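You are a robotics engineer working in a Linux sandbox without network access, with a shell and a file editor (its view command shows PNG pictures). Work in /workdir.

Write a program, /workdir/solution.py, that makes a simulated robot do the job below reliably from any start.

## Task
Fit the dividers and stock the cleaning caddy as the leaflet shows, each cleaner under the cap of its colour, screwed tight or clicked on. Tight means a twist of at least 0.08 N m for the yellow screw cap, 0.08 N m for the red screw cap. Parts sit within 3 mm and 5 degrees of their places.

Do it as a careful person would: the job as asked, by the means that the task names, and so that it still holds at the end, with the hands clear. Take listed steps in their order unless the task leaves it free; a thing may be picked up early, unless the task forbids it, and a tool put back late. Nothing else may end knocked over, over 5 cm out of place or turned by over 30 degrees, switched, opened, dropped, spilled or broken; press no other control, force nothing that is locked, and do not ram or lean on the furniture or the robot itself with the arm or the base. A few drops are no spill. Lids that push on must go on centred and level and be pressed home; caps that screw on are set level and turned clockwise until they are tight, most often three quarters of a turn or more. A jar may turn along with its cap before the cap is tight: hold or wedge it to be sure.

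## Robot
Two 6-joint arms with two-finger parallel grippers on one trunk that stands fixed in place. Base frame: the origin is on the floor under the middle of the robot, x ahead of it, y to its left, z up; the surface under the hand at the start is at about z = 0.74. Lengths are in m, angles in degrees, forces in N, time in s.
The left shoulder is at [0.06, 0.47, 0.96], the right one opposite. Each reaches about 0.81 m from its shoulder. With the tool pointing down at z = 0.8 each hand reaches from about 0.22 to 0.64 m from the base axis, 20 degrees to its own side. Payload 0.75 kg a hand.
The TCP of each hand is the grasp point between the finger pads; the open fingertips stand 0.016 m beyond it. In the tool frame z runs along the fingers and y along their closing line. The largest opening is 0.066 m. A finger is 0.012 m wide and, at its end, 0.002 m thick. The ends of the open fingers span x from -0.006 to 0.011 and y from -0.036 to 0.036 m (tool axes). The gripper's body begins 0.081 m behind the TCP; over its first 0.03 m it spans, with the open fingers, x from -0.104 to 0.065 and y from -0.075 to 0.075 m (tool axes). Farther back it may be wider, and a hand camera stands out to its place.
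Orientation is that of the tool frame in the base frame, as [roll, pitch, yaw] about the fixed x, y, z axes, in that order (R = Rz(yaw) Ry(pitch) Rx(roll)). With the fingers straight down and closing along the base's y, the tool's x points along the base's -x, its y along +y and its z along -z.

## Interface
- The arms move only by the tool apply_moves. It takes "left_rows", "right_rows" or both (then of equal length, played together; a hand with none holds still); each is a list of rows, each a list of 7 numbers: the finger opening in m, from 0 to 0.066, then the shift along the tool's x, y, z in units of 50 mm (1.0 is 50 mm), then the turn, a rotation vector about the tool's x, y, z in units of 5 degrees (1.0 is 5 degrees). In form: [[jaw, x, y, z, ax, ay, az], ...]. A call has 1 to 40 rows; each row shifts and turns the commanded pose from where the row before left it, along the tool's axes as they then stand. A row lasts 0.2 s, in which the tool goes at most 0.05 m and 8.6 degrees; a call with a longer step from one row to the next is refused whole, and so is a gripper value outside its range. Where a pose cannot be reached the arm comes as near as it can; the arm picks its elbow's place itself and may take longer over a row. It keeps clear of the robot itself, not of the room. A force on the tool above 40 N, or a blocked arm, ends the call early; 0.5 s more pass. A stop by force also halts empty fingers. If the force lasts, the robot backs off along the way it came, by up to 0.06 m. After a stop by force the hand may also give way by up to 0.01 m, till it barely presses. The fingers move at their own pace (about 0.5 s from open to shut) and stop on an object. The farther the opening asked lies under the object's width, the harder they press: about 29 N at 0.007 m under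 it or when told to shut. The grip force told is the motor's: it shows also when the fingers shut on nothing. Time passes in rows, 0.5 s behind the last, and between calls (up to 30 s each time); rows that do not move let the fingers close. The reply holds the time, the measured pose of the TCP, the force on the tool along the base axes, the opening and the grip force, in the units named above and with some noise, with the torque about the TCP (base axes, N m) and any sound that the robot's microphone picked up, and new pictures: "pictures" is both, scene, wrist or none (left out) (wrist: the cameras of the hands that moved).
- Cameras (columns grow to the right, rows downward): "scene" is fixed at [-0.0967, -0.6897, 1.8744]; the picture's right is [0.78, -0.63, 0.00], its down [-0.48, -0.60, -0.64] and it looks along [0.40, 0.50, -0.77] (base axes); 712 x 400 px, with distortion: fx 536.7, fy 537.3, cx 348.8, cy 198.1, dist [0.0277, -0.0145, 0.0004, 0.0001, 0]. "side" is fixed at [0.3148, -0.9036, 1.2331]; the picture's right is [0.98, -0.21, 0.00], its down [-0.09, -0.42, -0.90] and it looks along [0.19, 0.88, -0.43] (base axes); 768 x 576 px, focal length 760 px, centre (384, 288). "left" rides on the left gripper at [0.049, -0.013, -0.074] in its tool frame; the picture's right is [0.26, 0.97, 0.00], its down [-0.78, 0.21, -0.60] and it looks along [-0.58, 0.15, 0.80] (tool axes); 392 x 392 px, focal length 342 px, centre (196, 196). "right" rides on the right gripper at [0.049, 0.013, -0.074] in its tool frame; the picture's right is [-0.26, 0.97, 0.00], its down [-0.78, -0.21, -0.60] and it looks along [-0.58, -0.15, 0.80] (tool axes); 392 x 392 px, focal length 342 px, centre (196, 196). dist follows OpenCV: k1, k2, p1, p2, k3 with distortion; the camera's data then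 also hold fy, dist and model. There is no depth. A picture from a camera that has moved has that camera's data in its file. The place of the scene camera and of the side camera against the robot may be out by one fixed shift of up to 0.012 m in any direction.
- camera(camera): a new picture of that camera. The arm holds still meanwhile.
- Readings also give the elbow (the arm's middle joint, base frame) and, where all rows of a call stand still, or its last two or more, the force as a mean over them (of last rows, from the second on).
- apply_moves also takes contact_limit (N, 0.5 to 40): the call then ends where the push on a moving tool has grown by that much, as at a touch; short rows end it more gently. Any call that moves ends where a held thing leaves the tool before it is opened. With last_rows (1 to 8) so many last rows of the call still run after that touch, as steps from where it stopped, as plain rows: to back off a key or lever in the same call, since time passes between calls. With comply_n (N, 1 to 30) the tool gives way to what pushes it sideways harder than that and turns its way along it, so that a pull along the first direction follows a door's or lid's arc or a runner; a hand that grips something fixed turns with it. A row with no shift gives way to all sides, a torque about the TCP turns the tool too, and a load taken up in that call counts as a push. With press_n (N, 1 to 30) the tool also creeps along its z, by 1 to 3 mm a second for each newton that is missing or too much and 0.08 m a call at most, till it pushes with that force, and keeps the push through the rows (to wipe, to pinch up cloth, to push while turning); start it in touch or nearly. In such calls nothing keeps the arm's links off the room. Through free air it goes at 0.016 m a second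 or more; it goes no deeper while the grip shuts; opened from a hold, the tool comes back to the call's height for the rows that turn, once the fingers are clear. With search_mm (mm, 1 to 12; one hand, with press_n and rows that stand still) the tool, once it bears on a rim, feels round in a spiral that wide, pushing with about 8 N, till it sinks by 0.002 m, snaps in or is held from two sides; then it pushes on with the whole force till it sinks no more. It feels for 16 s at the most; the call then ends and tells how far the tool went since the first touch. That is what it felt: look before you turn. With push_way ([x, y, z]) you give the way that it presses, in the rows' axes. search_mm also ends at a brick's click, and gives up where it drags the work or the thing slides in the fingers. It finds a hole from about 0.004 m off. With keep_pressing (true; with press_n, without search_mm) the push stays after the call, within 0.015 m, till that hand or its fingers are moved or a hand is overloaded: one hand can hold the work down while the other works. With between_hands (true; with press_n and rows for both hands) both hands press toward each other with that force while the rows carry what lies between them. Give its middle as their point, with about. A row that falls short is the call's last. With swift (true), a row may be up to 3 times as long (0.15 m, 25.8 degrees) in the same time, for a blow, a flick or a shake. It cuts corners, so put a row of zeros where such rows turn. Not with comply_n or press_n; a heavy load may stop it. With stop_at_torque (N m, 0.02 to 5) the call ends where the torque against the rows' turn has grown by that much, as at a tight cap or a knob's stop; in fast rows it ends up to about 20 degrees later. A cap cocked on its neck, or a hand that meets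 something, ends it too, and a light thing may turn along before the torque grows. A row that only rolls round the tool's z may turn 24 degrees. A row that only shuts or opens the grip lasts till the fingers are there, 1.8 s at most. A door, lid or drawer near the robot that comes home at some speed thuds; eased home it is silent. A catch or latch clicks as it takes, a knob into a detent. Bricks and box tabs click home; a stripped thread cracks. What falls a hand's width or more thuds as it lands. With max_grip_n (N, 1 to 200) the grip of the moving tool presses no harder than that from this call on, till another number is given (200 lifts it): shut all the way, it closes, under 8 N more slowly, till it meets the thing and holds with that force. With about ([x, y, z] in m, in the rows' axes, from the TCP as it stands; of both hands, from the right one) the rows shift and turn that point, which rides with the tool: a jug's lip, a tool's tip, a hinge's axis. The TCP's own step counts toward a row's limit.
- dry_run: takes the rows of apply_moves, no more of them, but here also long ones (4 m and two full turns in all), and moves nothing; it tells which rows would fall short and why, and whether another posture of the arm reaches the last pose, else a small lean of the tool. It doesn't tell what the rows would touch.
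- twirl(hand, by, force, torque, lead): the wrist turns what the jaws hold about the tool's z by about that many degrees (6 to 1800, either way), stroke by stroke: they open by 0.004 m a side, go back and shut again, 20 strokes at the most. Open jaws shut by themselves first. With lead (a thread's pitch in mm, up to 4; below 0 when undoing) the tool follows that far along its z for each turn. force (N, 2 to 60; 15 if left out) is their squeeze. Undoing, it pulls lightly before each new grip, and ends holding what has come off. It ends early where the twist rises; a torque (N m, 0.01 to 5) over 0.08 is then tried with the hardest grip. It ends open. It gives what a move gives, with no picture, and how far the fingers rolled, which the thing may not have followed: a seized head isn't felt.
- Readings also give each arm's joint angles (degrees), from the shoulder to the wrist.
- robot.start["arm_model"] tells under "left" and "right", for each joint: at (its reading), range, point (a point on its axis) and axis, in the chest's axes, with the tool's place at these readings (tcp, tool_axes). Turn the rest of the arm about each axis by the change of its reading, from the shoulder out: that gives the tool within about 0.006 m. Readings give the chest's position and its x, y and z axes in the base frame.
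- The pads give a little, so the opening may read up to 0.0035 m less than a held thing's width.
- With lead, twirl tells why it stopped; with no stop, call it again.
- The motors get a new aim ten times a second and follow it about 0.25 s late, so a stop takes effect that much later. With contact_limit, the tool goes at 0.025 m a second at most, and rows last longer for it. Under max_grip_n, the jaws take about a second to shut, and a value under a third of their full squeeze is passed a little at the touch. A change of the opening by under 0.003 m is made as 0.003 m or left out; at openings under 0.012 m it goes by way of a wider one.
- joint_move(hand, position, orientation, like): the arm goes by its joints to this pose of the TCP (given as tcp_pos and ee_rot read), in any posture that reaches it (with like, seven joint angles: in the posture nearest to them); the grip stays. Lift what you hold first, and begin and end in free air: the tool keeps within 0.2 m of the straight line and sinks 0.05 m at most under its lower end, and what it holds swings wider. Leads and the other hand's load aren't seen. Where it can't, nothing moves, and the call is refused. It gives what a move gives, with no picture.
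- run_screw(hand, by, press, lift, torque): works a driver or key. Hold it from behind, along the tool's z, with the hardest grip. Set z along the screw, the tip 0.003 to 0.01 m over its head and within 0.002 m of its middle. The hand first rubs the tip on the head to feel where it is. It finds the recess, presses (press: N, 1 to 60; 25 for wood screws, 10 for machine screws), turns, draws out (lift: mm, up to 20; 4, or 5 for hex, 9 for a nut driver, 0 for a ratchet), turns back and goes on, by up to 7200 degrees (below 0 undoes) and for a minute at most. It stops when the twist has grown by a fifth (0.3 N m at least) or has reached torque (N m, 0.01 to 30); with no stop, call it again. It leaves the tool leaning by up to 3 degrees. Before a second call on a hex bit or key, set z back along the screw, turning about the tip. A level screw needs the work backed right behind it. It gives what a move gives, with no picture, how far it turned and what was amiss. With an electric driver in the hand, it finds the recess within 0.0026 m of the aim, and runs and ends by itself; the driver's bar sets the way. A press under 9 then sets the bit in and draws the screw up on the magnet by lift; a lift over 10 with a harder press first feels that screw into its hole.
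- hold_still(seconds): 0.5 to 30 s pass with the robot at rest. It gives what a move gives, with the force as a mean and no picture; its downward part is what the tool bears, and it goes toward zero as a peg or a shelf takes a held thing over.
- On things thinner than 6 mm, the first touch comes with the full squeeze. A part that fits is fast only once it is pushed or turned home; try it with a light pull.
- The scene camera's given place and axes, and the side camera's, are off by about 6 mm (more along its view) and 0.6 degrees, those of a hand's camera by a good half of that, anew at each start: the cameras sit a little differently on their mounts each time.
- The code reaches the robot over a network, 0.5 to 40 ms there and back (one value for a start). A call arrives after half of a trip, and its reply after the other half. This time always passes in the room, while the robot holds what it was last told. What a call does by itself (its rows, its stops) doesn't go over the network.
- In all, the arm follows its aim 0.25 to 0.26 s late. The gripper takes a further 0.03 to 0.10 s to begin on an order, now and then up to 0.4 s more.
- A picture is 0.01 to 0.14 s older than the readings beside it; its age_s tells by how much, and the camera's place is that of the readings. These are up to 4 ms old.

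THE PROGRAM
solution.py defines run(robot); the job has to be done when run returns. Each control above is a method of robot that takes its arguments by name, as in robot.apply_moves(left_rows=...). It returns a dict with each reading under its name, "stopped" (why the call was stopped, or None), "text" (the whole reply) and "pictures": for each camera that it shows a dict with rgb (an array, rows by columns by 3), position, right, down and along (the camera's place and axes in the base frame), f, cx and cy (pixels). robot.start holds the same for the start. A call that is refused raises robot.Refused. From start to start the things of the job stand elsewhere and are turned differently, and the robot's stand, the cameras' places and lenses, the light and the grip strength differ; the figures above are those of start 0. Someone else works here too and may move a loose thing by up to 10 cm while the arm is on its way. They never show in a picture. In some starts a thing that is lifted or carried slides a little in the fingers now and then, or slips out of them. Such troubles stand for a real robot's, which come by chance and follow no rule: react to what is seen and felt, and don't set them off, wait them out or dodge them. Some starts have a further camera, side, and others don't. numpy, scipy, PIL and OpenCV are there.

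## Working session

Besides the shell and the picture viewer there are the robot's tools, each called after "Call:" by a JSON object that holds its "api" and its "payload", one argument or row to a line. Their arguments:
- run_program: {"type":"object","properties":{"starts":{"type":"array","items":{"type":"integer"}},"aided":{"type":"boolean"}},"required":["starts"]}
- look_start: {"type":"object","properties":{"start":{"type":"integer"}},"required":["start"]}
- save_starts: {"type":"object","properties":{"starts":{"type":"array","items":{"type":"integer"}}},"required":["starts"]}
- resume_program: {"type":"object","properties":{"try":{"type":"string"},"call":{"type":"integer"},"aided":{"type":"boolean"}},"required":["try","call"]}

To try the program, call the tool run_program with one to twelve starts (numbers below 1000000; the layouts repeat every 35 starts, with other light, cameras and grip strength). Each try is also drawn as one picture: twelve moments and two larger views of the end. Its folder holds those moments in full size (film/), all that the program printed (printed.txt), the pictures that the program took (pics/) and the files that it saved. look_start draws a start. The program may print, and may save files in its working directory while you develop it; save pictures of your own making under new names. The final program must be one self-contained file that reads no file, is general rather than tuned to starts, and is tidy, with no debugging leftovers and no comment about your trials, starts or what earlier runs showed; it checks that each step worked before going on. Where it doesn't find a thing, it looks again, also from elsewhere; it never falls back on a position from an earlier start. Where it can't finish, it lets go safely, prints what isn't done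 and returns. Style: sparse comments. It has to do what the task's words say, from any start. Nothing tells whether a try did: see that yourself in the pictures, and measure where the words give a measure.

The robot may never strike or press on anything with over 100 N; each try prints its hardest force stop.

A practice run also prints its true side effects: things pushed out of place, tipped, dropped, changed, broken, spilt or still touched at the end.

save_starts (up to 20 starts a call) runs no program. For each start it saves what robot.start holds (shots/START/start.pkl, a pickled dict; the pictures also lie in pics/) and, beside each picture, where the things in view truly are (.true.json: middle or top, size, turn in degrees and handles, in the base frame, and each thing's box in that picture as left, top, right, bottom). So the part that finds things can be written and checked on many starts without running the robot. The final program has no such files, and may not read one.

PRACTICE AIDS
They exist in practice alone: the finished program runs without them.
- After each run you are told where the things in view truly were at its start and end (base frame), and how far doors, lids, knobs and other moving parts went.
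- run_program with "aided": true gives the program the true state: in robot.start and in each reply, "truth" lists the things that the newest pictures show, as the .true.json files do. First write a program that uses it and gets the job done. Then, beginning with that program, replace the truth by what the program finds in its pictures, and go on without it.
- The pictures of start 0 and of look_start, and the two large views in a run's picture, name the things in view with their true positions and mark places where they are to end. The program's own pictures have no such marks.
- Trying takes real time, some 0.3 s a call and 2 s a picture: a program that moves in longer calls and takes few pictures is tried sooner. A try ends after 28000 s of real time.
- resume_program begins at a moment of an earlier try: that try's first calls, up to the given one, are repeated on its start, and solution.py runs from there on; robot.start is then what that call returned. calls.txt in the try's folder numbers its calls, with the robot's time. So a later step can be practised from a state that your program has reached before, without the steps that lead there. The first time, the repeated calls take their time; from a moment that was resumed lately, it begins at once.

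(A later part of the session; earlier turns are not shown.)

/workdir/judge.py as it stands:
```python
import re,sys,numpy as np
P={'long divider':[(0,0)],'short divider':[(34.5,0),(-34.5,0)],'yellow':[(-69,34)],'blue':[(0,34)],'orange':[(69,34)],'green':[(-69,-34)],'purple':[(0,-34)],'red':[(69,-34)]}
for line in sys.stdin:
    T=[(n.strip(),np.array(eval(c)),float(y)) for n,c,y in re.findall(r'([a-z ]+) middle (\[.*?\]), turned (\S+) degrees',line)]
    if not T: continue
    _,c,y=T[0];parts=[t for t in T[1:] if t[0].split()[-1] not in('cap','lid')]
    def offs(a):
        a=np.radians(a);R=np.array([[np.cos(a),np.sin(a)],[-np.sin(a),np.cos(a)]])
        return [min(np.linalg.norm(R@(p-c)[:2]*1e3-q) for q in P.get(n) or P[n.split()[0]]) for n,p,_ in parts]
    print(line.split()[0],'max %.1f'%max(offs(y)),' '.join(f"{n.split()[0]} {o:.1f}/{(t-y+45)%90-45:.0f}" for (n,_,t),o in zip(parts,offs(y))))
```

```bash
cd /workdir; sed -n 1,560p solution.py
```

```text
from collections import namedtuple
from functools import lru_cache
from itertools import product

import cv2
import numpy as np
from scipy.linalg import block_diag
from scipy.spatial import ConvexHull
from scipy.spatial.transform import Rotation

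MM = 0.001
DEG = np.pi / 180
UP = np.array([0.0, 0.0, 1.0])
TABLE = 0.74


def rot(v):
    return cv2.Rodrigues(np.asarray(v, float))[0]


def rotvec(R):
    return Rotation.from_matrix(R).as_rotvec()


def frame(p=(0, 0, 0), R=None):
    T = np.eye(4)
    T[:3, 3] = p
    if R is not None:
        T[:3, :3] = R
    return T


def standing(x, y, z, yaw=0.0):
    return frame((x, y, z), rot(UP * yaw))


def inv(T):
    return frame(-T[:3, :3].T @ T[:3, 3], T[:3, :3].T)


def carry(T, X):
    return np.asarray(X) @ T[:3, :3].T + T[:3, 3]


def nudge(T, d):
    """Shift a pose by d[:3] and turn it about its own origin by d[3:], both in the outer frame."""
    return frame(T[:3, 3] + d[:3], rot(d[3:]) @ T[:3, :3])


def gap(A, B):
    return np.r_[B[:3, 3] - A[:3, 3], rotvec(B[:3, :3] @ A[:3, :3].T)]


def heading(T):
    return np.arctan2(T[1, 0] - T[0, 1], T[0, 0] + T[1, 1])


def tilt(T):
    return np.arccos(np.clip(abs(T[2, 2]), 0, 1))


def wrap(a, period=2 * np.pi):
    return (a + period / 2) % period - period / 2


def norm(v):
    return float(np.linalg.norm(v))


def ramp(x, lo, hi):
    return np.clip((x - lo) / (hi - lo), 0, 1)


def spread(side, height, lean, yaw):
    """Standard deviations of a pose, from mm and degrees."""
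    return np.array([side * MM, side * MM, height * MM, lean * DEG, lean * DEG, yaw * DEG])


def skew(v):
    return np.array([[0, -v[2], v[1]], [v[2], 0, -v[0]], [-v[1], v[0], 0]])


class Solid:
    """A convex piece of a thing: its corners in mm, its paint, and whether its outline is measured."""

    def __init__(self, corners, paint, traced=True):
        self.verts = np.asarray(corners, float) * MM
        self.paint, self.traced = paint, traced
        planes = ConvexHull(self.verts).equations
        self.planes = planes[np.unique(planes.round(6), axis=0, return_index=True)[1]]
        self.centre = (self.verts.min(0) + self.verts.max(0)) / 2
        self.radius = np.linalg.norm(self.verts - self.centre, axis=1).max()

    def distance(self, points):
        return (points @ self.planes[:, :3].T + self.planes[:, 3]).max(1).min()

    def hit(self, origin, rays):
        t = np.full(len(rays), np.inf)
        to = self.centre - origin
        near = np.flatnonzero(to @ to - (rays @ to) ** 2 < self.radius ** 2)
        if len(near):
            slope = rays[near] @ self.planes[:, :3].T
            slope[slope == 0] = 1e-12
            cross = -(self.planes[:, :3] @ origin + self.planes[:, 3]) / slope
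            enter = np.where(slope < 0, cross, -np.inf).max(1)
            leave = np.where(slope > 0, cross, np.inf).min(1)
            ok = (enter < leave) & (enter > 0)
            t[near[ok]] = enter[ok]
        return t


def block(xs, ys, zs):
    return [(x, y, z) for x in xs for y in ys for z in zs]


def lathe(*rings):
    a = np.arange(40) * np.pi / 20
    return np.vstack([np.c_[r * np.cos(a), r * np.sin(a), np.full(40, z)] for r, z in rings])


def rounded(half, radius, z):
    a = np.concatenate([(k + np.linspace(0, 1, 4)) * np.pi / 2 for k in range(4)])
    side = np.repeat([(1, 1), (-1, 1), (-1, -1), (1, -1)], 4, axis=0)
    return np.c_[side * (np.asarray(half) - radius) + radius * np.c_[np.cos(a), np.sin(a)], np.full(16, z)]


def caddy_shape():
    solids = [Solid(block((-102.6, 102.6), (-67.5, 67.5), (0, 4)), "white", traced=False),
              Solid(block((-44.4, 44.4), (-69.8, -69.5), (15.5, 48.4)), "teal")]
    for s in (1, -1):
        solids += [Solid(block((-105, 105), (s * 66.8, s * 69.5), (0, 62.3)), "white"),
                   Solid(block((s * 102.3, s * 105), (-69.5, 69.5), (0, 62.3)), "white"),
                   Solid(block((s * 105, s * 117.2), (-39.7, 39.7), (58.5, 62)), "white"),
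                   Solid(block((s * 96.5, s * 102.6), (-4.5, 4.5), (4, 57)), "white", traced=False)]
        for xs in ((-39, -30), (30, 39)):
            solids.append(Solid(block(xs, (s * 61, s * 67.5), (4, 57)), "white", traced=False))
    return solids


def long_shape():
    teeth = ((-100.8, -36.8), (-32.2, 32.2), (36.8, 100.8))
    return [Solid(block((-100.8, 100.8), (-1.5, 1.5), (0, 27.5)), "teal")] + [
        Solid(block(xs, (-1.5, 1.5), (26, 55.9)), "teal") for xs in teeth]


def short_shape():
    return [Solid(block((-65.4, 65.4), (-1.5, 1.5), (28.3, 55.9)), "teal")] + [
        Solid(block((s * 2.3, s * 65.4), (-1.5, 1.5), (0, 30)), "teal") for s in (1, -1)]


def rack_shape(clips):
    return [Solid(solid.verts / MM + (0, y, 0), "teal") for divider, y in clips.items() for solid in divider.solids]


def tray_shape():
    """The rim of the tray that holds the dividers and the caps, about its middle clip."""
    return ([Solid(block((s * 117, s * 125), (-68, 230), (0, 13)), "none") for s in (1, -1)]
            + [Solid(block((-125, 125), ys, (0, 13)), "none") for ys in ((-68, -60), (222, 230))])


def bottle_shape(colour):
    body = [rounded(24.6, 2.2, 0), rounded(26.6, 4.2, 2), rounded(26.6, 4.2, 83.8), rounded(23, 1, 87.4)]
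    return [Solid(np.vstack(body), colour), Solid(lathe((25, 87.4), (11.7, 101)), colour),
            Solid(lathe((11.7, 101), (11.7, 110.6)), colour), Solid(lathe((10.7, 110.6), (10.7, 110.8)), "metal")]


def can_shape(colour):
    return [Solid(lathe((24.7, 0), (24.7, 101.4), (23.7, 102.4)), colour),
            Solid(lathe((21.2, 102.4), (10.9, 115.4)), "metal"), Solid(lathe((5.2, 115.4), (5.2, 125)), "metal")]


def shaker_shape(colour):
    return [Solid(lathe((26.7, 0), (26.7, 84.1), (25.7, 85.1)), colour),
            Solid(lathe((23.3, 85.1), (23.3, 94), (22.3, 95)), "metal")]


def cap_shape(colour, radius, height):
    return [Solid(lathe((radius, 0), (radius, height - 0.6), (radius - 0.6, height)), colour)]


@lru_cache(maxsize=None)
def finger_shapes(jaw, traced):
    y = jaw / MM / 2
    tips = [Solid(block((-1.35, 8.28), (s * y, s * (y + 2.63)), (14.9,))
                  + block((-22.7, 20.5), (s * (y + 5.8), s * (y + 28.1)), (-45,)), "dark", traced) for s in (1, -1)]
    return tips + [Solid(block((-25, 25), (s * (y + 5), s * (y + 36)), (-45, -66)), "dark", False) for s in (1, -1)]


GRIPPER = [Solid(block(*spans), "dark", False) for spans in (
    ((-25, 25), (-75, 75), (-115, -78)), ((25, 68), (-25, 25), (-102, -80)),
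    ((-115, -25), (-22, 22), (-160, -100)), ((-30, 30), (-35, 35), (-230, -115)))]
ROBOT_STAND = Solid(block((-300, 190), (-700, 700), (600, 823)), "none", False)
KEEP_OUT = Solid(block((-300, 190), (-700, 700), (600, 845)), "none", False)

# the leaflet's plan, seen from the label: colour, kind, column and row, in the order of its steps
STOCK = (("yellow", "bottle", -1, 1), ("blue", "can", 0, 1), ("orange", "can", 1, 1),
         ("green", "shaker", -1, -1), ("purple", "shaker", 0, -1), ("red", "bottle", 1, -1))
CELL = (69 * MM, 34 * MM)
CADDY_FLOOR = 4 * MM
CADDY_RIM = 62 * MM
TRAY = 4 * MM
CLIPS = (-40, 0, 40)
CLEANER_SHAPES = {"bottle": bottle_shape, "can": can_shape, "shaker": shaker_shape}
CAP_SIZES = {"bottle": (17.5, 19.0), "can": (24.9, 31.8), "shaker": (27.4, 14.9)}
# how high a cap's foot stands on its cleaner when it is laid on, and when it is fast
CAP_RESTS = {"bottle": 104 * MM, "can": 101 * MM, "shaker": 87.3 * MM}
CAP_SEATS = {"bottle": 98.3 * MM, "can": 100 * MM, "shaker": 86.3 * MM}


# the range of hue in degrees, and the saturation from which a paint counts
HUES = {"red": (-11, 15, 0.33), "orange": (14, 40, 0.38), "yellow": (36, 68, 0.36), "green": (72, 145, 0.3),
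        "teal": (167, 197, 0.34), "blue": (196, 236, 0.28), "purple": (243, 301, 0.26)}
TABLE_TINT = (-0.19, -0.06)  # the logarithms of its red and its blue over its green
OPPONENT = np.array([[0.23, 0.23, 0.23], [0.707, -0.707, 0.0], [0.408, 0.408, -0.816]], np.float32)


def white_balance(pictures):
    """The gains that give the table, the commonest green in these pictures, its own colour."""
    smooth = [cv2.GaussianBlur(data["rgb"].astype(np.float32), (0, 0), 1.5) for data in pictures]
    pixels = np.vstack([img[::3, ::3].reshape(-1, 3) for img in smooth])
    pixels = pixels[(pixels.max(1) < 235) & (pixels.min(1) > 45)]
    tints = np.log(pixels[:, ::2] / pixels[:, 1:2])
    tints = tints[np.abs(tints.mean(1) + 0.135) < 0.065]
    counts, reds, blues = np.histogram2d(*tints.T, bins=60, range=[(-0.45, 0.15), (-0.3, 0.3)])
    red, blue = np.unravel_index(cv2.GaussianBlur(counts, (0, 0), 1.5).argmax(), counts.shape)
    return np.exp(np.clip([TABLE_TINT[0] - reds[red], 0, TABLE_TINT[1] - blues[blue]], -0.15, 0.15)).astype(np.float32)


def camera_pose(data):
    u, _, v = np.linalg.svd(np.c_[data["right"], data["down"], data["along"]])
    return frame(data["position"], u @ v)


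class Picture:
    """A camera's picture, with a map of how much each pixel looks like each paint."""

    def __init__(self, data, gains):
        self.rgb = data["rgb"]
        self.size = np.array(self.rgb.shape[1::-1])
        self.focal = np.array([data["f"], data.get("fy", data["f"])])
        self.middle = np.array([data["cx"], data["cy"]]) - 0.5
        self.dist = np.asarray(data.get("dist", np.zeros(5)), float)
        self.given = camera_pose(data)
        raw = cv2.GaussianBlur(self.rgb.astype(np.float32), (0, 0), 0.7)
        glare = ramp(raw.min(2), 190, 235)
        self.colour, img = raw @ OPPONENT.T, raw * (gains + glare[..., None] * (1 - gains))
        hue, sat, val = cv2.split(cv2.cvtColor(img / 255, cv2.COLOR_RGB2HSV))
        self.paint = {}
        for name, (low, high, least) in HUES.items():
            off, width = wrap(hue - (low + high) / 2, 360), (high - low) / 2
            if name == "orange":  # where red is clipped, orange drifts toward yellow
                off = np.where(off > 0, off * ramp(raw[..., 0], 262, 238), off)
            self.paint[name] = (ramp(np.abs(off), width + 3.5, width - 3.5) * ramp(sat, least - 0.1, least + 0.1)
                                * ramp(sat * val, 0.03, 0.09))
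        sheen = 0.48 * ramp(np.abs(hue - 184), 16, 9) * ramp(sat, 0.12, 0.24) * ramp(val, 0.2, 0.3)
        self.paint["teal"] = np.maximum(self.paint["teal"], sheen)
        warmth = img[..., 0] / (img[..., 1] + 1)
        self.paint["white"] = ramp(warmth, 0.8, 1.0) * ramp(sat, 0.3, 0.2) * ramp(val, 0.12, 0.3)
        self.paint["metal"] = self.paint["white"] * 0.6
        self.paint["none"] = glare
        self.paint["dark"] = ramp(val, 0.55, 0.15) * ramp(sat * val, 0.16, 0.08)

    def project(self, Q):
        xy = Q[:, :2] / Q[:, 2:]
        if self.dist.any():
            k1, k2, p1, p2, k3 = self.dist
            x, y = xy.T
            r = np.minimum(x * x + y * y, 1.5)
            s = 1 + r * (k1 + r * (k2 + r * k3))
            xy = np.c_[x * s + 2 * p1 * x * y + p2 * (r + 2 * x * x), y * s + p1 * (r + 2 * y * y) + 2 * p2 * x * y]
        return xy * self.focal + self.middle

    def flow(self, Q, centre):
        """How the points' pixels move with a shift of their thing and a turn about its centre."""
        shift = np.zeros((len(Q), 2, 3))
        shift[:, 0, 0], shift[:, 1, 1], shift[:, :, 2] = 1, 1, -Q[:, :2] / Q[:, 2:]
        shift *= self.focal[:, None] / Q[:, 2, None, None]
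        return np.concatenate([shift, np.cross((Q - centre)[:, None], shift)], axis=2)

    def rays(self, uv):
        xy = (np.asarray(uv, float).reshape(-1, 2) - self.middle) / self.focal
        if self.dist.any():
            xy = cv2.undistortPoints(xy[:, None], np.eye(3), self.dist)[:, 0]
        d = np.c_[xy, np.ones(len(xy))]
        return d / np.linalg.norm(d, axis=1, keepdims=True)

    def inside(self, uv, margin=3):
        return ((uv > margin) & (uv < self.size - 1 - margin)).all(-1)


def sample(img, uv):
    shape = uv.shape[:-1]
    flat = uv.reshape(-1, uv.shape[-2], 2).astype(np.float32)
    out = cv2.remap(img, flat, None, cv2.INTER_LINEAR, borderMode=cv2.BORDER_REPLICATE)
    return out.reshape(shape + img.shape[2:])


def cast(pieces, rays):
    """The nearest piece along each camera ray (-1 for none); pieces are (name, solid, pose in the camera)."""
    depth, which = np.full(len(rays), np.inf), np.full(len(rays), -1)
    last = None
    for k, (_, solid, T) in enumerate(pieces):
        if T is not last:
            origin, local, last = inv(T)[:3, 3], rays @ T[:3, :3], T
        t = solid.hit(origin, local)
        closer = t < depth
        depth[closer], which[closer] = t[closer], k
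    return which, depth


class Outline:
    """Points on the visible borders of one thing, as a camera should see them."""

    def __init__(self, pic, thing, T, others):
        pieces = [(thing.name, solid, T) for solid in thing.solids] + others
        rims = [self.rim(pic, solid, T, k) for k, solid in enumerate(thing.solids) if solid.traced]
        rim = np.vstack(rims)
        self.X, self.normal, self.owner = rim[:, :3], rim[:, 3:5], rim[:, 5].astype(int)
        self.follow(pic, T)
        self.keep(pic.inside(self.uv))
        # from above, a label's edge passes for the foot
        if thing.label[0] and abs(T[:3, 2] @ T[:3, 3]) > 0.92 * norm(T[:3, 3]):
            self.keep(self.X[:, 2] > thing.label[0] - thing.label[1])
        if not len(self.uv):
            return
        paints = np.array([p[1].paint for p in pieces] + ["none"])
        own = np.arange(len(pieces) + 1) < len(thing.solids)
        probes = pic.rays(self.uv + np.array([-0.7, 0.7, 3.0, -3.0])[:, None, None] * self.normal)
        distance = np.linalg.norm(self.Q, axis=1)
        which, depth = cast(pieces, np.vstack([probes, self.Q / distance[:, None]]))
        which, depth = which.reshape(5, -1), depth.reshape(5, -1)
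        which[(paints[which] == "dark") & (depth > distance + 0.012)] = -1
        within, beside, beyond, deeper = which[:4]
        self.inner, self.outer = paints[self.owner], paints[beside]
        self.keep(own[within] & (paints[within] == self.inner) & (self.outer != self.inner) & (self.outer != "dark")
                  & (distance < depth[4] + 1.5 * MM) & (paints[beyond] == self.outer)
                  & ((paints[deeper] != "dark") | (self.inner == "dark")))

    @staticmethod
    def rim(pic, solid, T, owner):
        Q = carry(T, solid.verts)
        if Q[:, 2].min() < 0.008:
            return np.zeros((0, 6))
        uv = pic.project(Q)
        a = cv2.convexHull(uv.astype(np.float32), returnPoints=False)[:, 0]
        b = np.roll(a, -1)
        side = uv[b] - uv[a]
        length = np.linalg.norm(side, axis=1) + 1e-9
        ends = np.cumsum(length)
        s = np.arange(2, min(ends[-1], 6000), 4)
        e = np.searchsorted(ends, s)
        f = 1 - (ends[e] - s) / length[e]
        f = (f / Q[b[e], 2] / (f / Q[b[e], 2] + (1 - f) / Q[a[e], 2]))[:, None]
        normal = side[e, ::-1] * [1, -1] / length[e, None]
        normal *= np.sign(((uv[a[e]] - uv.mean(0)) * normal).sum(1))[:, None]
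        return np.c_[solid.verts[a[e]] * (1 - f) + solid.verts[b[e]] * f, normal, np.full(len(s), owner)]

    def keep(self, mask):
        for key, value in list(vars(self).items()):
            setattr(self, key, value[mask])

    def follow(self, pic, T):
        self.Q = carry(T, self.X)
        self.uv = pic.project(self.Q)
        self.flow = pic.flow(self.Q, T[:3, 3])

    def contrast(self, pic, inside, outside, rows=slice(None)):
        """How well the paints at these pairs of places suit the borders; one row for each point."""
        total = np.zeros(inside.shape[:2], np.float32)
        for names, sign in ((self.inner[rows], 1), (self.outer[rows], -1)):
            for name in set(names):
                at = names == name
                step = sign * (sample(pic.paint[name], inside[at]) - sample(pic.paint[name], outside[at]))
                faint = name in ("white", "metal") and sign < 0
                total[at] += 0.6 * np.abs(step) if name == "none" else 0.3 * step if faint else step
        return np.clip(total, 0, 1) * pic.inside(inside, 0) * pic.inside(outside, 0)

    def align(self, pic, S):
        """A rough change of pose, drawn from the covariance S, that lays the outline on the paint."""
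        rows = slice(None, None, 1 + len(self.uv) // 90)
        flow, uv, normal = self.flow[rows], self.uv[rows, None], self.normal[rows, None]
        rng, root = np.random.default_rng(0), np.linalg.cholesky(S)
        mean, scatter = np.zeros(6), 1.4 * np.eye(6)
        for _ in range(5):
            draws = mean + np.vstack([np.zeros(6), rng.normal(size=(500, 6))]) @ scatter.T
            moved = (flow @ root @ draws.T).transpose(0, 2, 1)
            reach = np.clip(0.5 * moved.std(1).mean(), 2, 8)
            at = uv + moved
            score = sum(self.contrast(pic, at - d * normal, at + d * normal, rows).mean(0) for d in (reach, reach / 2))
            best = draws[np.argsort(0.006 * (draws ** 2).sum(1) - score)[:25]]
            mean = best.mean(0)
            scatter = np.linalg.cholesky(np.cov(best.T) + 0.12 * scatter @ scatter.T)
        return root @ best[:5].mean(0)

    def search(self, pic, reach):
        """The two likeliest borders on each normal: their offsets in pixels and their weights."""
        line = self.uv[:, None] + np.arange(-reach - 3, reach + 4)[:, None] * self.normal[:, None]
        along = self.normal[:, None, ::-1] * [1, -1]
        colour = sum(sample(pic.colour, line + k * along) for k in (-1.2, 0, 1.2)) / 3
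        slope = np.linalg.norm(colour[:, 3:-1] - colour[:, 1:-3], axis=2) / 2
        n = line.shape[1]
        step = sum(self.contrast(pic, line[:, 3 - k:n - 3 - k], line[:, 3 + k:n - 3 + k]) for k in (2, 3)) / 2
        left, mid, right = slope[:, :-2], slope[:, 1:-1], slope[:, 2:]
        score = ((mid >= left) & (mid > right)) * ramp(step, 0.05, 0.6) * mid / (mid + 4) * ramp(mid, 1.0, 2.5)
        offset = np.arange(-reach, reach + 1) + 0.5 * (left - right) / np.minimum(left - 2 * mid + right, -1e-6)
        best = np.argsort(-score, axis=1)[:, :2]
        return np.take_along_axis(offset, best, 1), np.take_along_axis(score, best, 1)


Fit = namedtuple("Fit", "step information share points")


def trace(pic, thing, start, S, others, within=None):
    """Fit a thing's outline from the pose start, known to the covariance S; within limits its shift in pixels."""
    outline = Outline(pic, thing, start, others)
    if len(outline.uv) < 14:
        return None
    T, search = start, S
    if within:
        flow = outline.flow.mean(0)
        search = S - S @ flow.T @ np.linalg.solve(flow @ S @ flow.T + within ** 2 * np.eye(2), flow @ S)
    if np.einsum("nij,jk,nik->n", outline.flow, search, outline.flow).mean() > 2.5 ** 2:
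        T = nudge(start, outline.align(pic, search))
        outline = Outline(pic, thing, T, others)
    # the seventh unknown is how far blur swells the outline
    prior = block_diag(np.linalg.inv(S), 1 / 0.35 ** 2)
    for reach, width in ((7, 3.0), (5, 1.6), (3, 0.9), (3, 0.7)):
        if width == 0.9 and norm(gap(start, T) * [1, 1, 1, 0.1, 0.1, 0.1]) > 2 * MM:
            outline = Outline(pic, thing, T, others)
        n = len(outline.uv)
        if n < 14:
            return None
        offsets, scores = outline.search(pic, reach)
        J = np.c_[np.einsum("ni,nij->nj", outline.normal, outline.flow), np.ones(n)]
        so_far, step = np.r_[gap(start, T), 0], np.zeros(7)
        variance = (0.5 * width) ** 2 * max(1, n / 30)
        for _ in range(4):
            miss = offsets - (J @ step)[:, None]
            weights = scores / (1 + (miss / width) ** 2) ** 2
            pick = np.arange(n), weights.argmax(1)
            H = J.T @ (J * weights[pick][:, None]) / variance
            step = np.linalg.solve(H + prior, J.T @ (weights * offsets)[pick] / variance - prior @ so_far)
        T = nudge(T, step[:6])
        outline.follow(pic, T)
    good = ((np.abs(miss) < 1.1) & (scores > 0.08)).any(1)
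    plain = (outline.inner != "metal") & (np.abs(outline.X[:, 2] - thing.label[0]) >= thing.label[1])
    information = H[:6, :6] - np.outer(H[:6, 6], H[6, :6]) / (H[6, 6] + prior[6, 6])
    return Fit(gap(start, T), information, good.sum() / max((good | plain).sum(), 0.4 * n), n)


SLIP = np.array([4 * MM, 0.7 * MM, 6 * MM, 1.5 * DEG, 6 * DEG, 1.5 * DEG])


def lever(R, p):
    """Maps a shift, and a turn about p, both in the axes R, to a twist about the base origin."""
    return np.block([[R, skew(p) @ R], [np.zeros((3, 3)), R]])


class Belief:
    """A Kalman filter over the errors of both arms, of their cameras and of every thing's pose."""

    def __init__(self):
        self.P, self.members = np.zeros((0, 0)), []

    def enrol(self, member, sigmas):
        first = len(self.P)
        self.P = block_diag(self.P, np.diag(sigmas ** 2))
        self.members.append(member)
        return np.arange(first, len(self.P))

    def fade(self, slots, keep, sigmas):
        self.P[slots] *= keep
        self.P[:, slots] *= keep
        self.P[slots, slots] += sigmas ** 2

    def between(self, camera, node):
        """The node's pose in the camera, how the errors bear on it, and its covariance."""
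        C, T = camera.where(), node.where()
        G = np.linalg.solve(lever(C[:3, :3], T[:3, 3]), node.jacobian() - camera.jacobian())
        return inv(C) @ T, G, G @ self.P @ G.T + np.diag(spread(0.1, 0.1, 0.05, 0.05) ** 2)

    def fuse(self, G, S, fit):
        PG, H = self.P @ G.T, fit.information
        change = PG @ np.linalg.solve(S, fit.step)
        self.P -= PG @ np.linalg.solve(np.eye(6) + H @ S, H) @ PG.T
        self.P = (self.P + self.P.T) / 2
        for member in self.members:
            member.correct(change[member.slots])


class Node:
    """An estimated pose, held in the frame of the hand or thing that carries it."""

    label = (0, 0)

    def __init__(self, belief, name, solids=(), pose=None, parent=None, sigmas=np.zeros(6)):
        self.belief, self.name, self.solids, self.pose, self.parent = belief, name, solids, pose, parent
        self.slots = belief.enrol(self, sigmas)

    def where(self):
        return self.pose if self.parent is None else self.parent.where() @ self.pose

    def jacobian(self):
        J = np.zeros((6, len(self.belief.P))) if self.parent is None else self.parent.jacobian()
        axes = np.eye(3) if self.parent is None else self.parent.where()[:3, :3]
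        J[:, self.slots] += lever(axes, self.where()[:3, 3])
        return J

    def correct(self, change):
        if self.pose is not None:
            self.pose = nudge(self.pose, change)

    def loosen(self, sigmas):
        self.belief.fade(self.slots, 1, sigmas)

    def slide(self, share, sigmas=SLIP):
        """Allow for a held thing's slip: it shifts between the pads and swings about the line through them."""
        B = np.linalg.inv(lever(np.eye(3), self.pose[:3, 3])) * sigmas * share
        self.belief.P[np.ix_(self.slots, self.slots)] += B @ B.T

    def put(self, pose, sigmas, parent=None):
        self.pose, self.parent = pose, parent
        self.belief.fade(self.slots, 0, sigmas)

    def hand_to(self, parent):
        T, J, P = self.where(), self.jacobian(), self.belief.P
        if parent is None:
            M = np.linalg.solve(lever(np.eye(3), T[:3, 3]), J)
        else:
            M = np.linalg.solve(lever(parent.where()[:3, :3], T[:3, 3]), J - parent.jacobian())
            T = inv(parent.where()) @ T
        P[self.slots] = M @ P
        P[:, self.slots] = P @ M.T
        self.pose, self.parent = T, parent


class Thing(Node):
    def __init__(self, belief, name, kind, paint, solids):
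        super().__init__(belief, name, solids)
        self.kind, self.paint, self.seat, self.origin = kind, paint, None, None
        self.fast = self.doubted = False
        corners = np.vstack([solid.verts for solid in solids])
        self.half, self.height = corners.max(0)[:2], corners[:, 2].max()
        if kind in ("can", "shaker"):
            self.label = 0.4 * self.height, 0.27 * self.height
        self.middle = UP * self.height / 2
        self.radius = np.linalg.norm(corners - self.middle, axis=1).max()

    def rides_on(self, carrier):
        return self.parent is carrier or isinstance(self.parent, Thing) and self.parent.rides_on(carrier)

    def centre(self):
        return carry(self.where(), self.middle)

    def top(self):
        return carry(self.where(), UP * self.height)


UPPER, FORE, HAND, CROOK = 0.3, 0.3, 0.1997, 0.06
LOWEST = np.array([-170, -60, 27, -150, 14, -168]) * DEG
```

```bash
cd /workdir; python3 judge.py <<'E'
3018 : cleaning caddy middle [0.299, 0.036, 0.771], turned -90.0 degrees; long divider middle [0.3, 0.036, 0.772], turned -90.0 degrees; short divider middle [0.3, 0.002, 0.772], turned -180.0 degrees; short divider middle [0.3, 0.07, 0.772], turned -180.0 degrees; yellow bottle middle [0.332, 0.106, 0.8], turned -90.0 degrees; blue can middle [0.333, 0.037, 0.807], turned -92.0 degrees; orange can middle [0.334, -0.031, 0.807], turned -90.0 degrees; green shaker middle [0.265, 0.105, 0.792], turned -88.0 degrees; purple shaker middle [0.266, 0.037, 0.792], turned -91.0 degrees; red bottle middle [0.266, -0.033, 0.8], turned -89.0 degrees
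3022 : cleaning caddy middle [0.296, 0.037, 0.771], turned -90.0 degrees; long divider middle [0.297, 0.037, 0.772], turned -90.0 degrees; short divider middle [0.296, 0.003, 0.772], turned 180.0 degrees; short divider middle [0.296, 0.072, 0.772], turned 180.0 degrees; yellow bottle middle [0.331, 0.107, 0.8], turned -90.0 degrees; blue can middle [0.329, 0.038, 0.807], turned -90.0 degrees; orange can middle [0.329, -0.031, 0.807], turned -92.0 degrees; green shaker middle [0.263, 0.107, 0.792], turned -90.0 degrees; purple shaker middle [0.262, 0.039, 0.792], turned -92.0 degrees; red bottle middle [0.262, -0.031, 0.8], turned -90.0 degrees
3031 : cleaning caddy middle [0.299, 0.037, 0.771], turned -90.0 degrees; long divider middle [0.299, 0.037, 0.772], turned -90.0 degrees; short divider middle [0.299, 0.003, 0.772], turned 180.0 degrees; short divider middle [0.299, 0.071, 0.772], turned 180.0 degrees; yellow bottle middle [0.332, 0.106, 0.8], turned -91.0 degrees; blue can middle [0.333, 0.037, 0.807], turned -91.0 degrees; orange can middle [0.333, -0.031, 0.807], turned -89.0 degrees; green shaker middle [0.264, 0.107, 0.792], turned -92.0 degrees; purple shaker middle [0.264, 0.038, 0.792], turned -91.0 degrees; red bottle middle [0.264, -0.031, 0.8], turned -91.0 degrees
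3034 : cleaning caddy middle [0.301, 0.041, 0.771], turned -90.0 degrees; long divider middle [0.302, 0.041, 0.772], turned -90.0 degrees; short divider middle [0.302, 0.007, 0.772], turned 180.0 degrees; short divider middle [0.301, 0.076, 0.772], turned -180.0 degrees; yellow bottle middle [0.334, 0.111, 0.8], turned -90.0 degrees; blue can middle [0.335, 0.042, 0.807], turned -89.0 degrees; orange can middle [0.335, -0.027, 0.807], turned -90.0 degrees; green shaker middle [0.266, 0.111, 0.792], turned -89.0 degrees; purple shaker middle [0.268, 0.042, 0.792], turned -88.0 degrees; red bottle middle [0.267, -0.027, 0.8], turned -90.0 degrees
3038 : cleaning caddy middle [0.303, 0.028, 0.771], turned -88.0 degrees; long divider middle [0.304, 0.028, 0.772], turned -88.0 degrees; short divider middle [0.305, -0.006, 0.772], turned -178.0 degrees; short divider middle [0.302, 0.062, 0.772], turned 2.0 degrees; yellow bottle middle [0.336, 0.099, 0.8], turned -89.0 degrees; blue can middle [0.339, 0.029, 0.807], turned -90.0 degrees; orange can middle [0.339, -0.038, 0.807], turned -92.0 degrees; green shaker middle [0.267, 0.096, 0.792], turned -90.0 degrees; purple shaker middle [0.268, 0.028, 0.792], turned -91.0 degrees; red bottle middle [0.272, -0.041, 0.8], turned -88.0 degrees
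3042 : cleaning caddy middle [0.297, 0.033, 0.771], turned -90.0 degrees; long divider middle [0.297, 0.033, 0.772], turned -89.0 degrees; short divider middle [0.297, -0.001, 0.772], turned -180.0 degrees; short divider middle [0.297, 0.067, 0.772], turned -180.0 degrees; yellow bottle middle [0.33, 0.101, 0.8], turned -90.0 degrees; blue can middle [0.33, 0.033, 0.807], turned -88.0 degrees; orange can middle [0.331, -0.035, 0.807], turned -90.0 degrees; green shaker middle [0.262, 0.101, 0.792], turned -89.0 degrees; purple shaker middle [0.262, 0.033, 0.792], turned -90.0 degrees; red bottle middle [0.264, -0.036, 0.8], turned -89.0 degrees
E
ls runs/038_start3026/pics | tr '\n' ' '; sed -n 40,140p runs/038_start3026/calls.txt | tr '\n' ';'
```

```text
3018 max 2.2 long 1.0/0 short 1.1/0 short 1.1/0 yellow 1.4/0 blue 1.0/-2 orange 2.2/0 green 0.0/2 purple 1.4/-1 red 1.0/1
3022 max 2.0 long 1.0/0 short 0.5/0 short 0.5/0 yellow 1.4/0 blue 1.4/0 orange 1.4/-2 green 1.4/0 purple 2.0/-2 red 1.0/0
3031 max 1.4 long 0.0/0 short 0.5/0 short 0.5/0 yellow 1.0/-1 blue 0.0/-1 orange 1.0/1 green 1.4/-2 purple 1.4/-1 red 1.4/-1
3034 max 1.4 long 1.0/0 short 1.1/0 short 0.5/0 yellow 1.4/0 blue 1.0/1 orange 1.0/0 green 1.4/1 purple 1.4/2 red 1.0/0
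3038 max 2.0 long 1.0/0 short 0.9/0 short 0.5/0 yellow 1.7/-1 blue 2.0/-2 orange 1.8/-4 green 0.4/-2 purple 1.6/-3 red 1.3/0
3042 max 1.4 long 0.0/1 short 0.5/0 short 0.5/0 yellow 1.4/0 blue 1.0/2 orange 1.0/0 green 1.4/1 purple 1.0/0 red 1.0/1
000_left.json 000_left.png 000_right.json 000_right.png 000_scene.json 000_scene.png 000_side.json 000_side.png 002_left.json 002_left.png 003_right.json 003_right.png 005_left.json 005_left.png 006_right.json 006_right.png 009_left.json 009_left.png 010_right.json 010_right.png 012_left.json 012_left.png 013_right.json 013_right.png 018_right.json 018_right.png 028_left.json 028_left.png 030_left.json 030_left.png 036_left.json 036_left.png 037_right.json 037_right.png 040_left.json 040_left.png 059_right.json 059_right.png 061_left.json 061_left.png 064_left.json 064_left.png 075_right.json 075_right.png 078_left.json 078_left.png 080_left.json 080_left.png 092_right.json 092_right.png 094_left.json 094_left.png 097_left.json 097_left.png 115_right.json 115_right.png 118_left.json 118_left.png 120_left.json 120_left.png 138_right.json 138_right.png 140_left.json 140_left.png 143_left.json 143_left.png 40 67.8 s apply_moves;41 69.1 s apply_moves;42 69.9 s joint_move;43 71.1 s apply_moves;44 71.8 s apply_moves;45 73.3 s apply_moves;46 74.1 s joint_move;47 74.8 s apply_moves;48 80.2 s apply_moves;49 80.3 s camera;50 84.2 s apply_moves;51 84.3 s camera;52 87.2 s apply_moves;53 87.3 s camera;54 88.2 s apply_moves;55 89.6 s apply_moves;56 90.4 s joint_move;57 91.1 s apply_moves;58 91.8 s apply_moves;59 93.0 s apply_moves;60 93.7 s joint_move;61 94.5 s apply_moves;62 95.2 s apply_moves;63 95.2 s camera;64 99.2 s apply_moves;65 99.2 s camera;66 103.2 s apply_moves;67 103.2 s camera;68 104.1 s apply_moves;69 105.6 s apply_moves;70 106.4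 s joint_move;71 107.1 s apply_moves;72 107.8 s apply_moves;73 109.0 s apply_moves;74 109.7 s joint_move;75 110.5 s apply_moves;76 111.2 s apply_moves;77 111.2 s camera;78 115.6 s apply_moves;79 115.6 s camera;80 118.5 s apply_moves;81 118.5 s camera;82 119.8 s apply_moves;83 121.2 s apply_moves;84 122.7 s apply_moves;85 124.4 s apply_moves;86 125.4 s apply_moves;87 126.3 s apply_moves;88 127.2 s apply_moves;89 128.7 s apply_moves;90 129.4 s joint_move;91 131.4 s apply_moves;92 132.1 s apply_moves;93 133.3 s apply_moves;94 134.0 s joint_move;95 134.8 s apply_moves;96 135.5 s apply_moves;97 135.5 s camera;98 139.4 s apply_moves;99 139.5 s camera;100 142.3 s apply_moves;101 142.3 s camera;102 143.5 s apply_moves;103 144.6 s apply_moves;104 146.3 s apply_moves;105 147.8 s apply_moves;106 149.1 s apply_moves;107 149.8 s apply_moves;108 150.7 s apply_moves;109 152.2 s apply_moves;110 153.0 s joint_move;111 154.3 s apply_moves;112 155.1 s apply_moves;113 156.2 s apply_moves;114 157.0 s joint_move;115 157.7 s apply_moves;116 158.5 s apply_moves;117 158.6 s camera;118 162.5 s apply_moves;119 162.5 s camera;120 165.3 s apply_moves;121 165.3 s camera;122 166.7 s apply_moves;123 168.1 s apply_moves;124 169.6 s apply_moves;125 170.9 s apply_moves;126 171.6 s apply_moves;127 172.5 s apply_moves;128 174.1 s apply_moves;129 174.8 s joint_move;130 176.4 s apply_moves;131 177.2 s apply_moves;132 178.3 s apply_moves;133 179.1 s joint_move;134 179.8 s apply_moves;135 186.4 s apply_moves;136 189.3 s apply_moves;
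```

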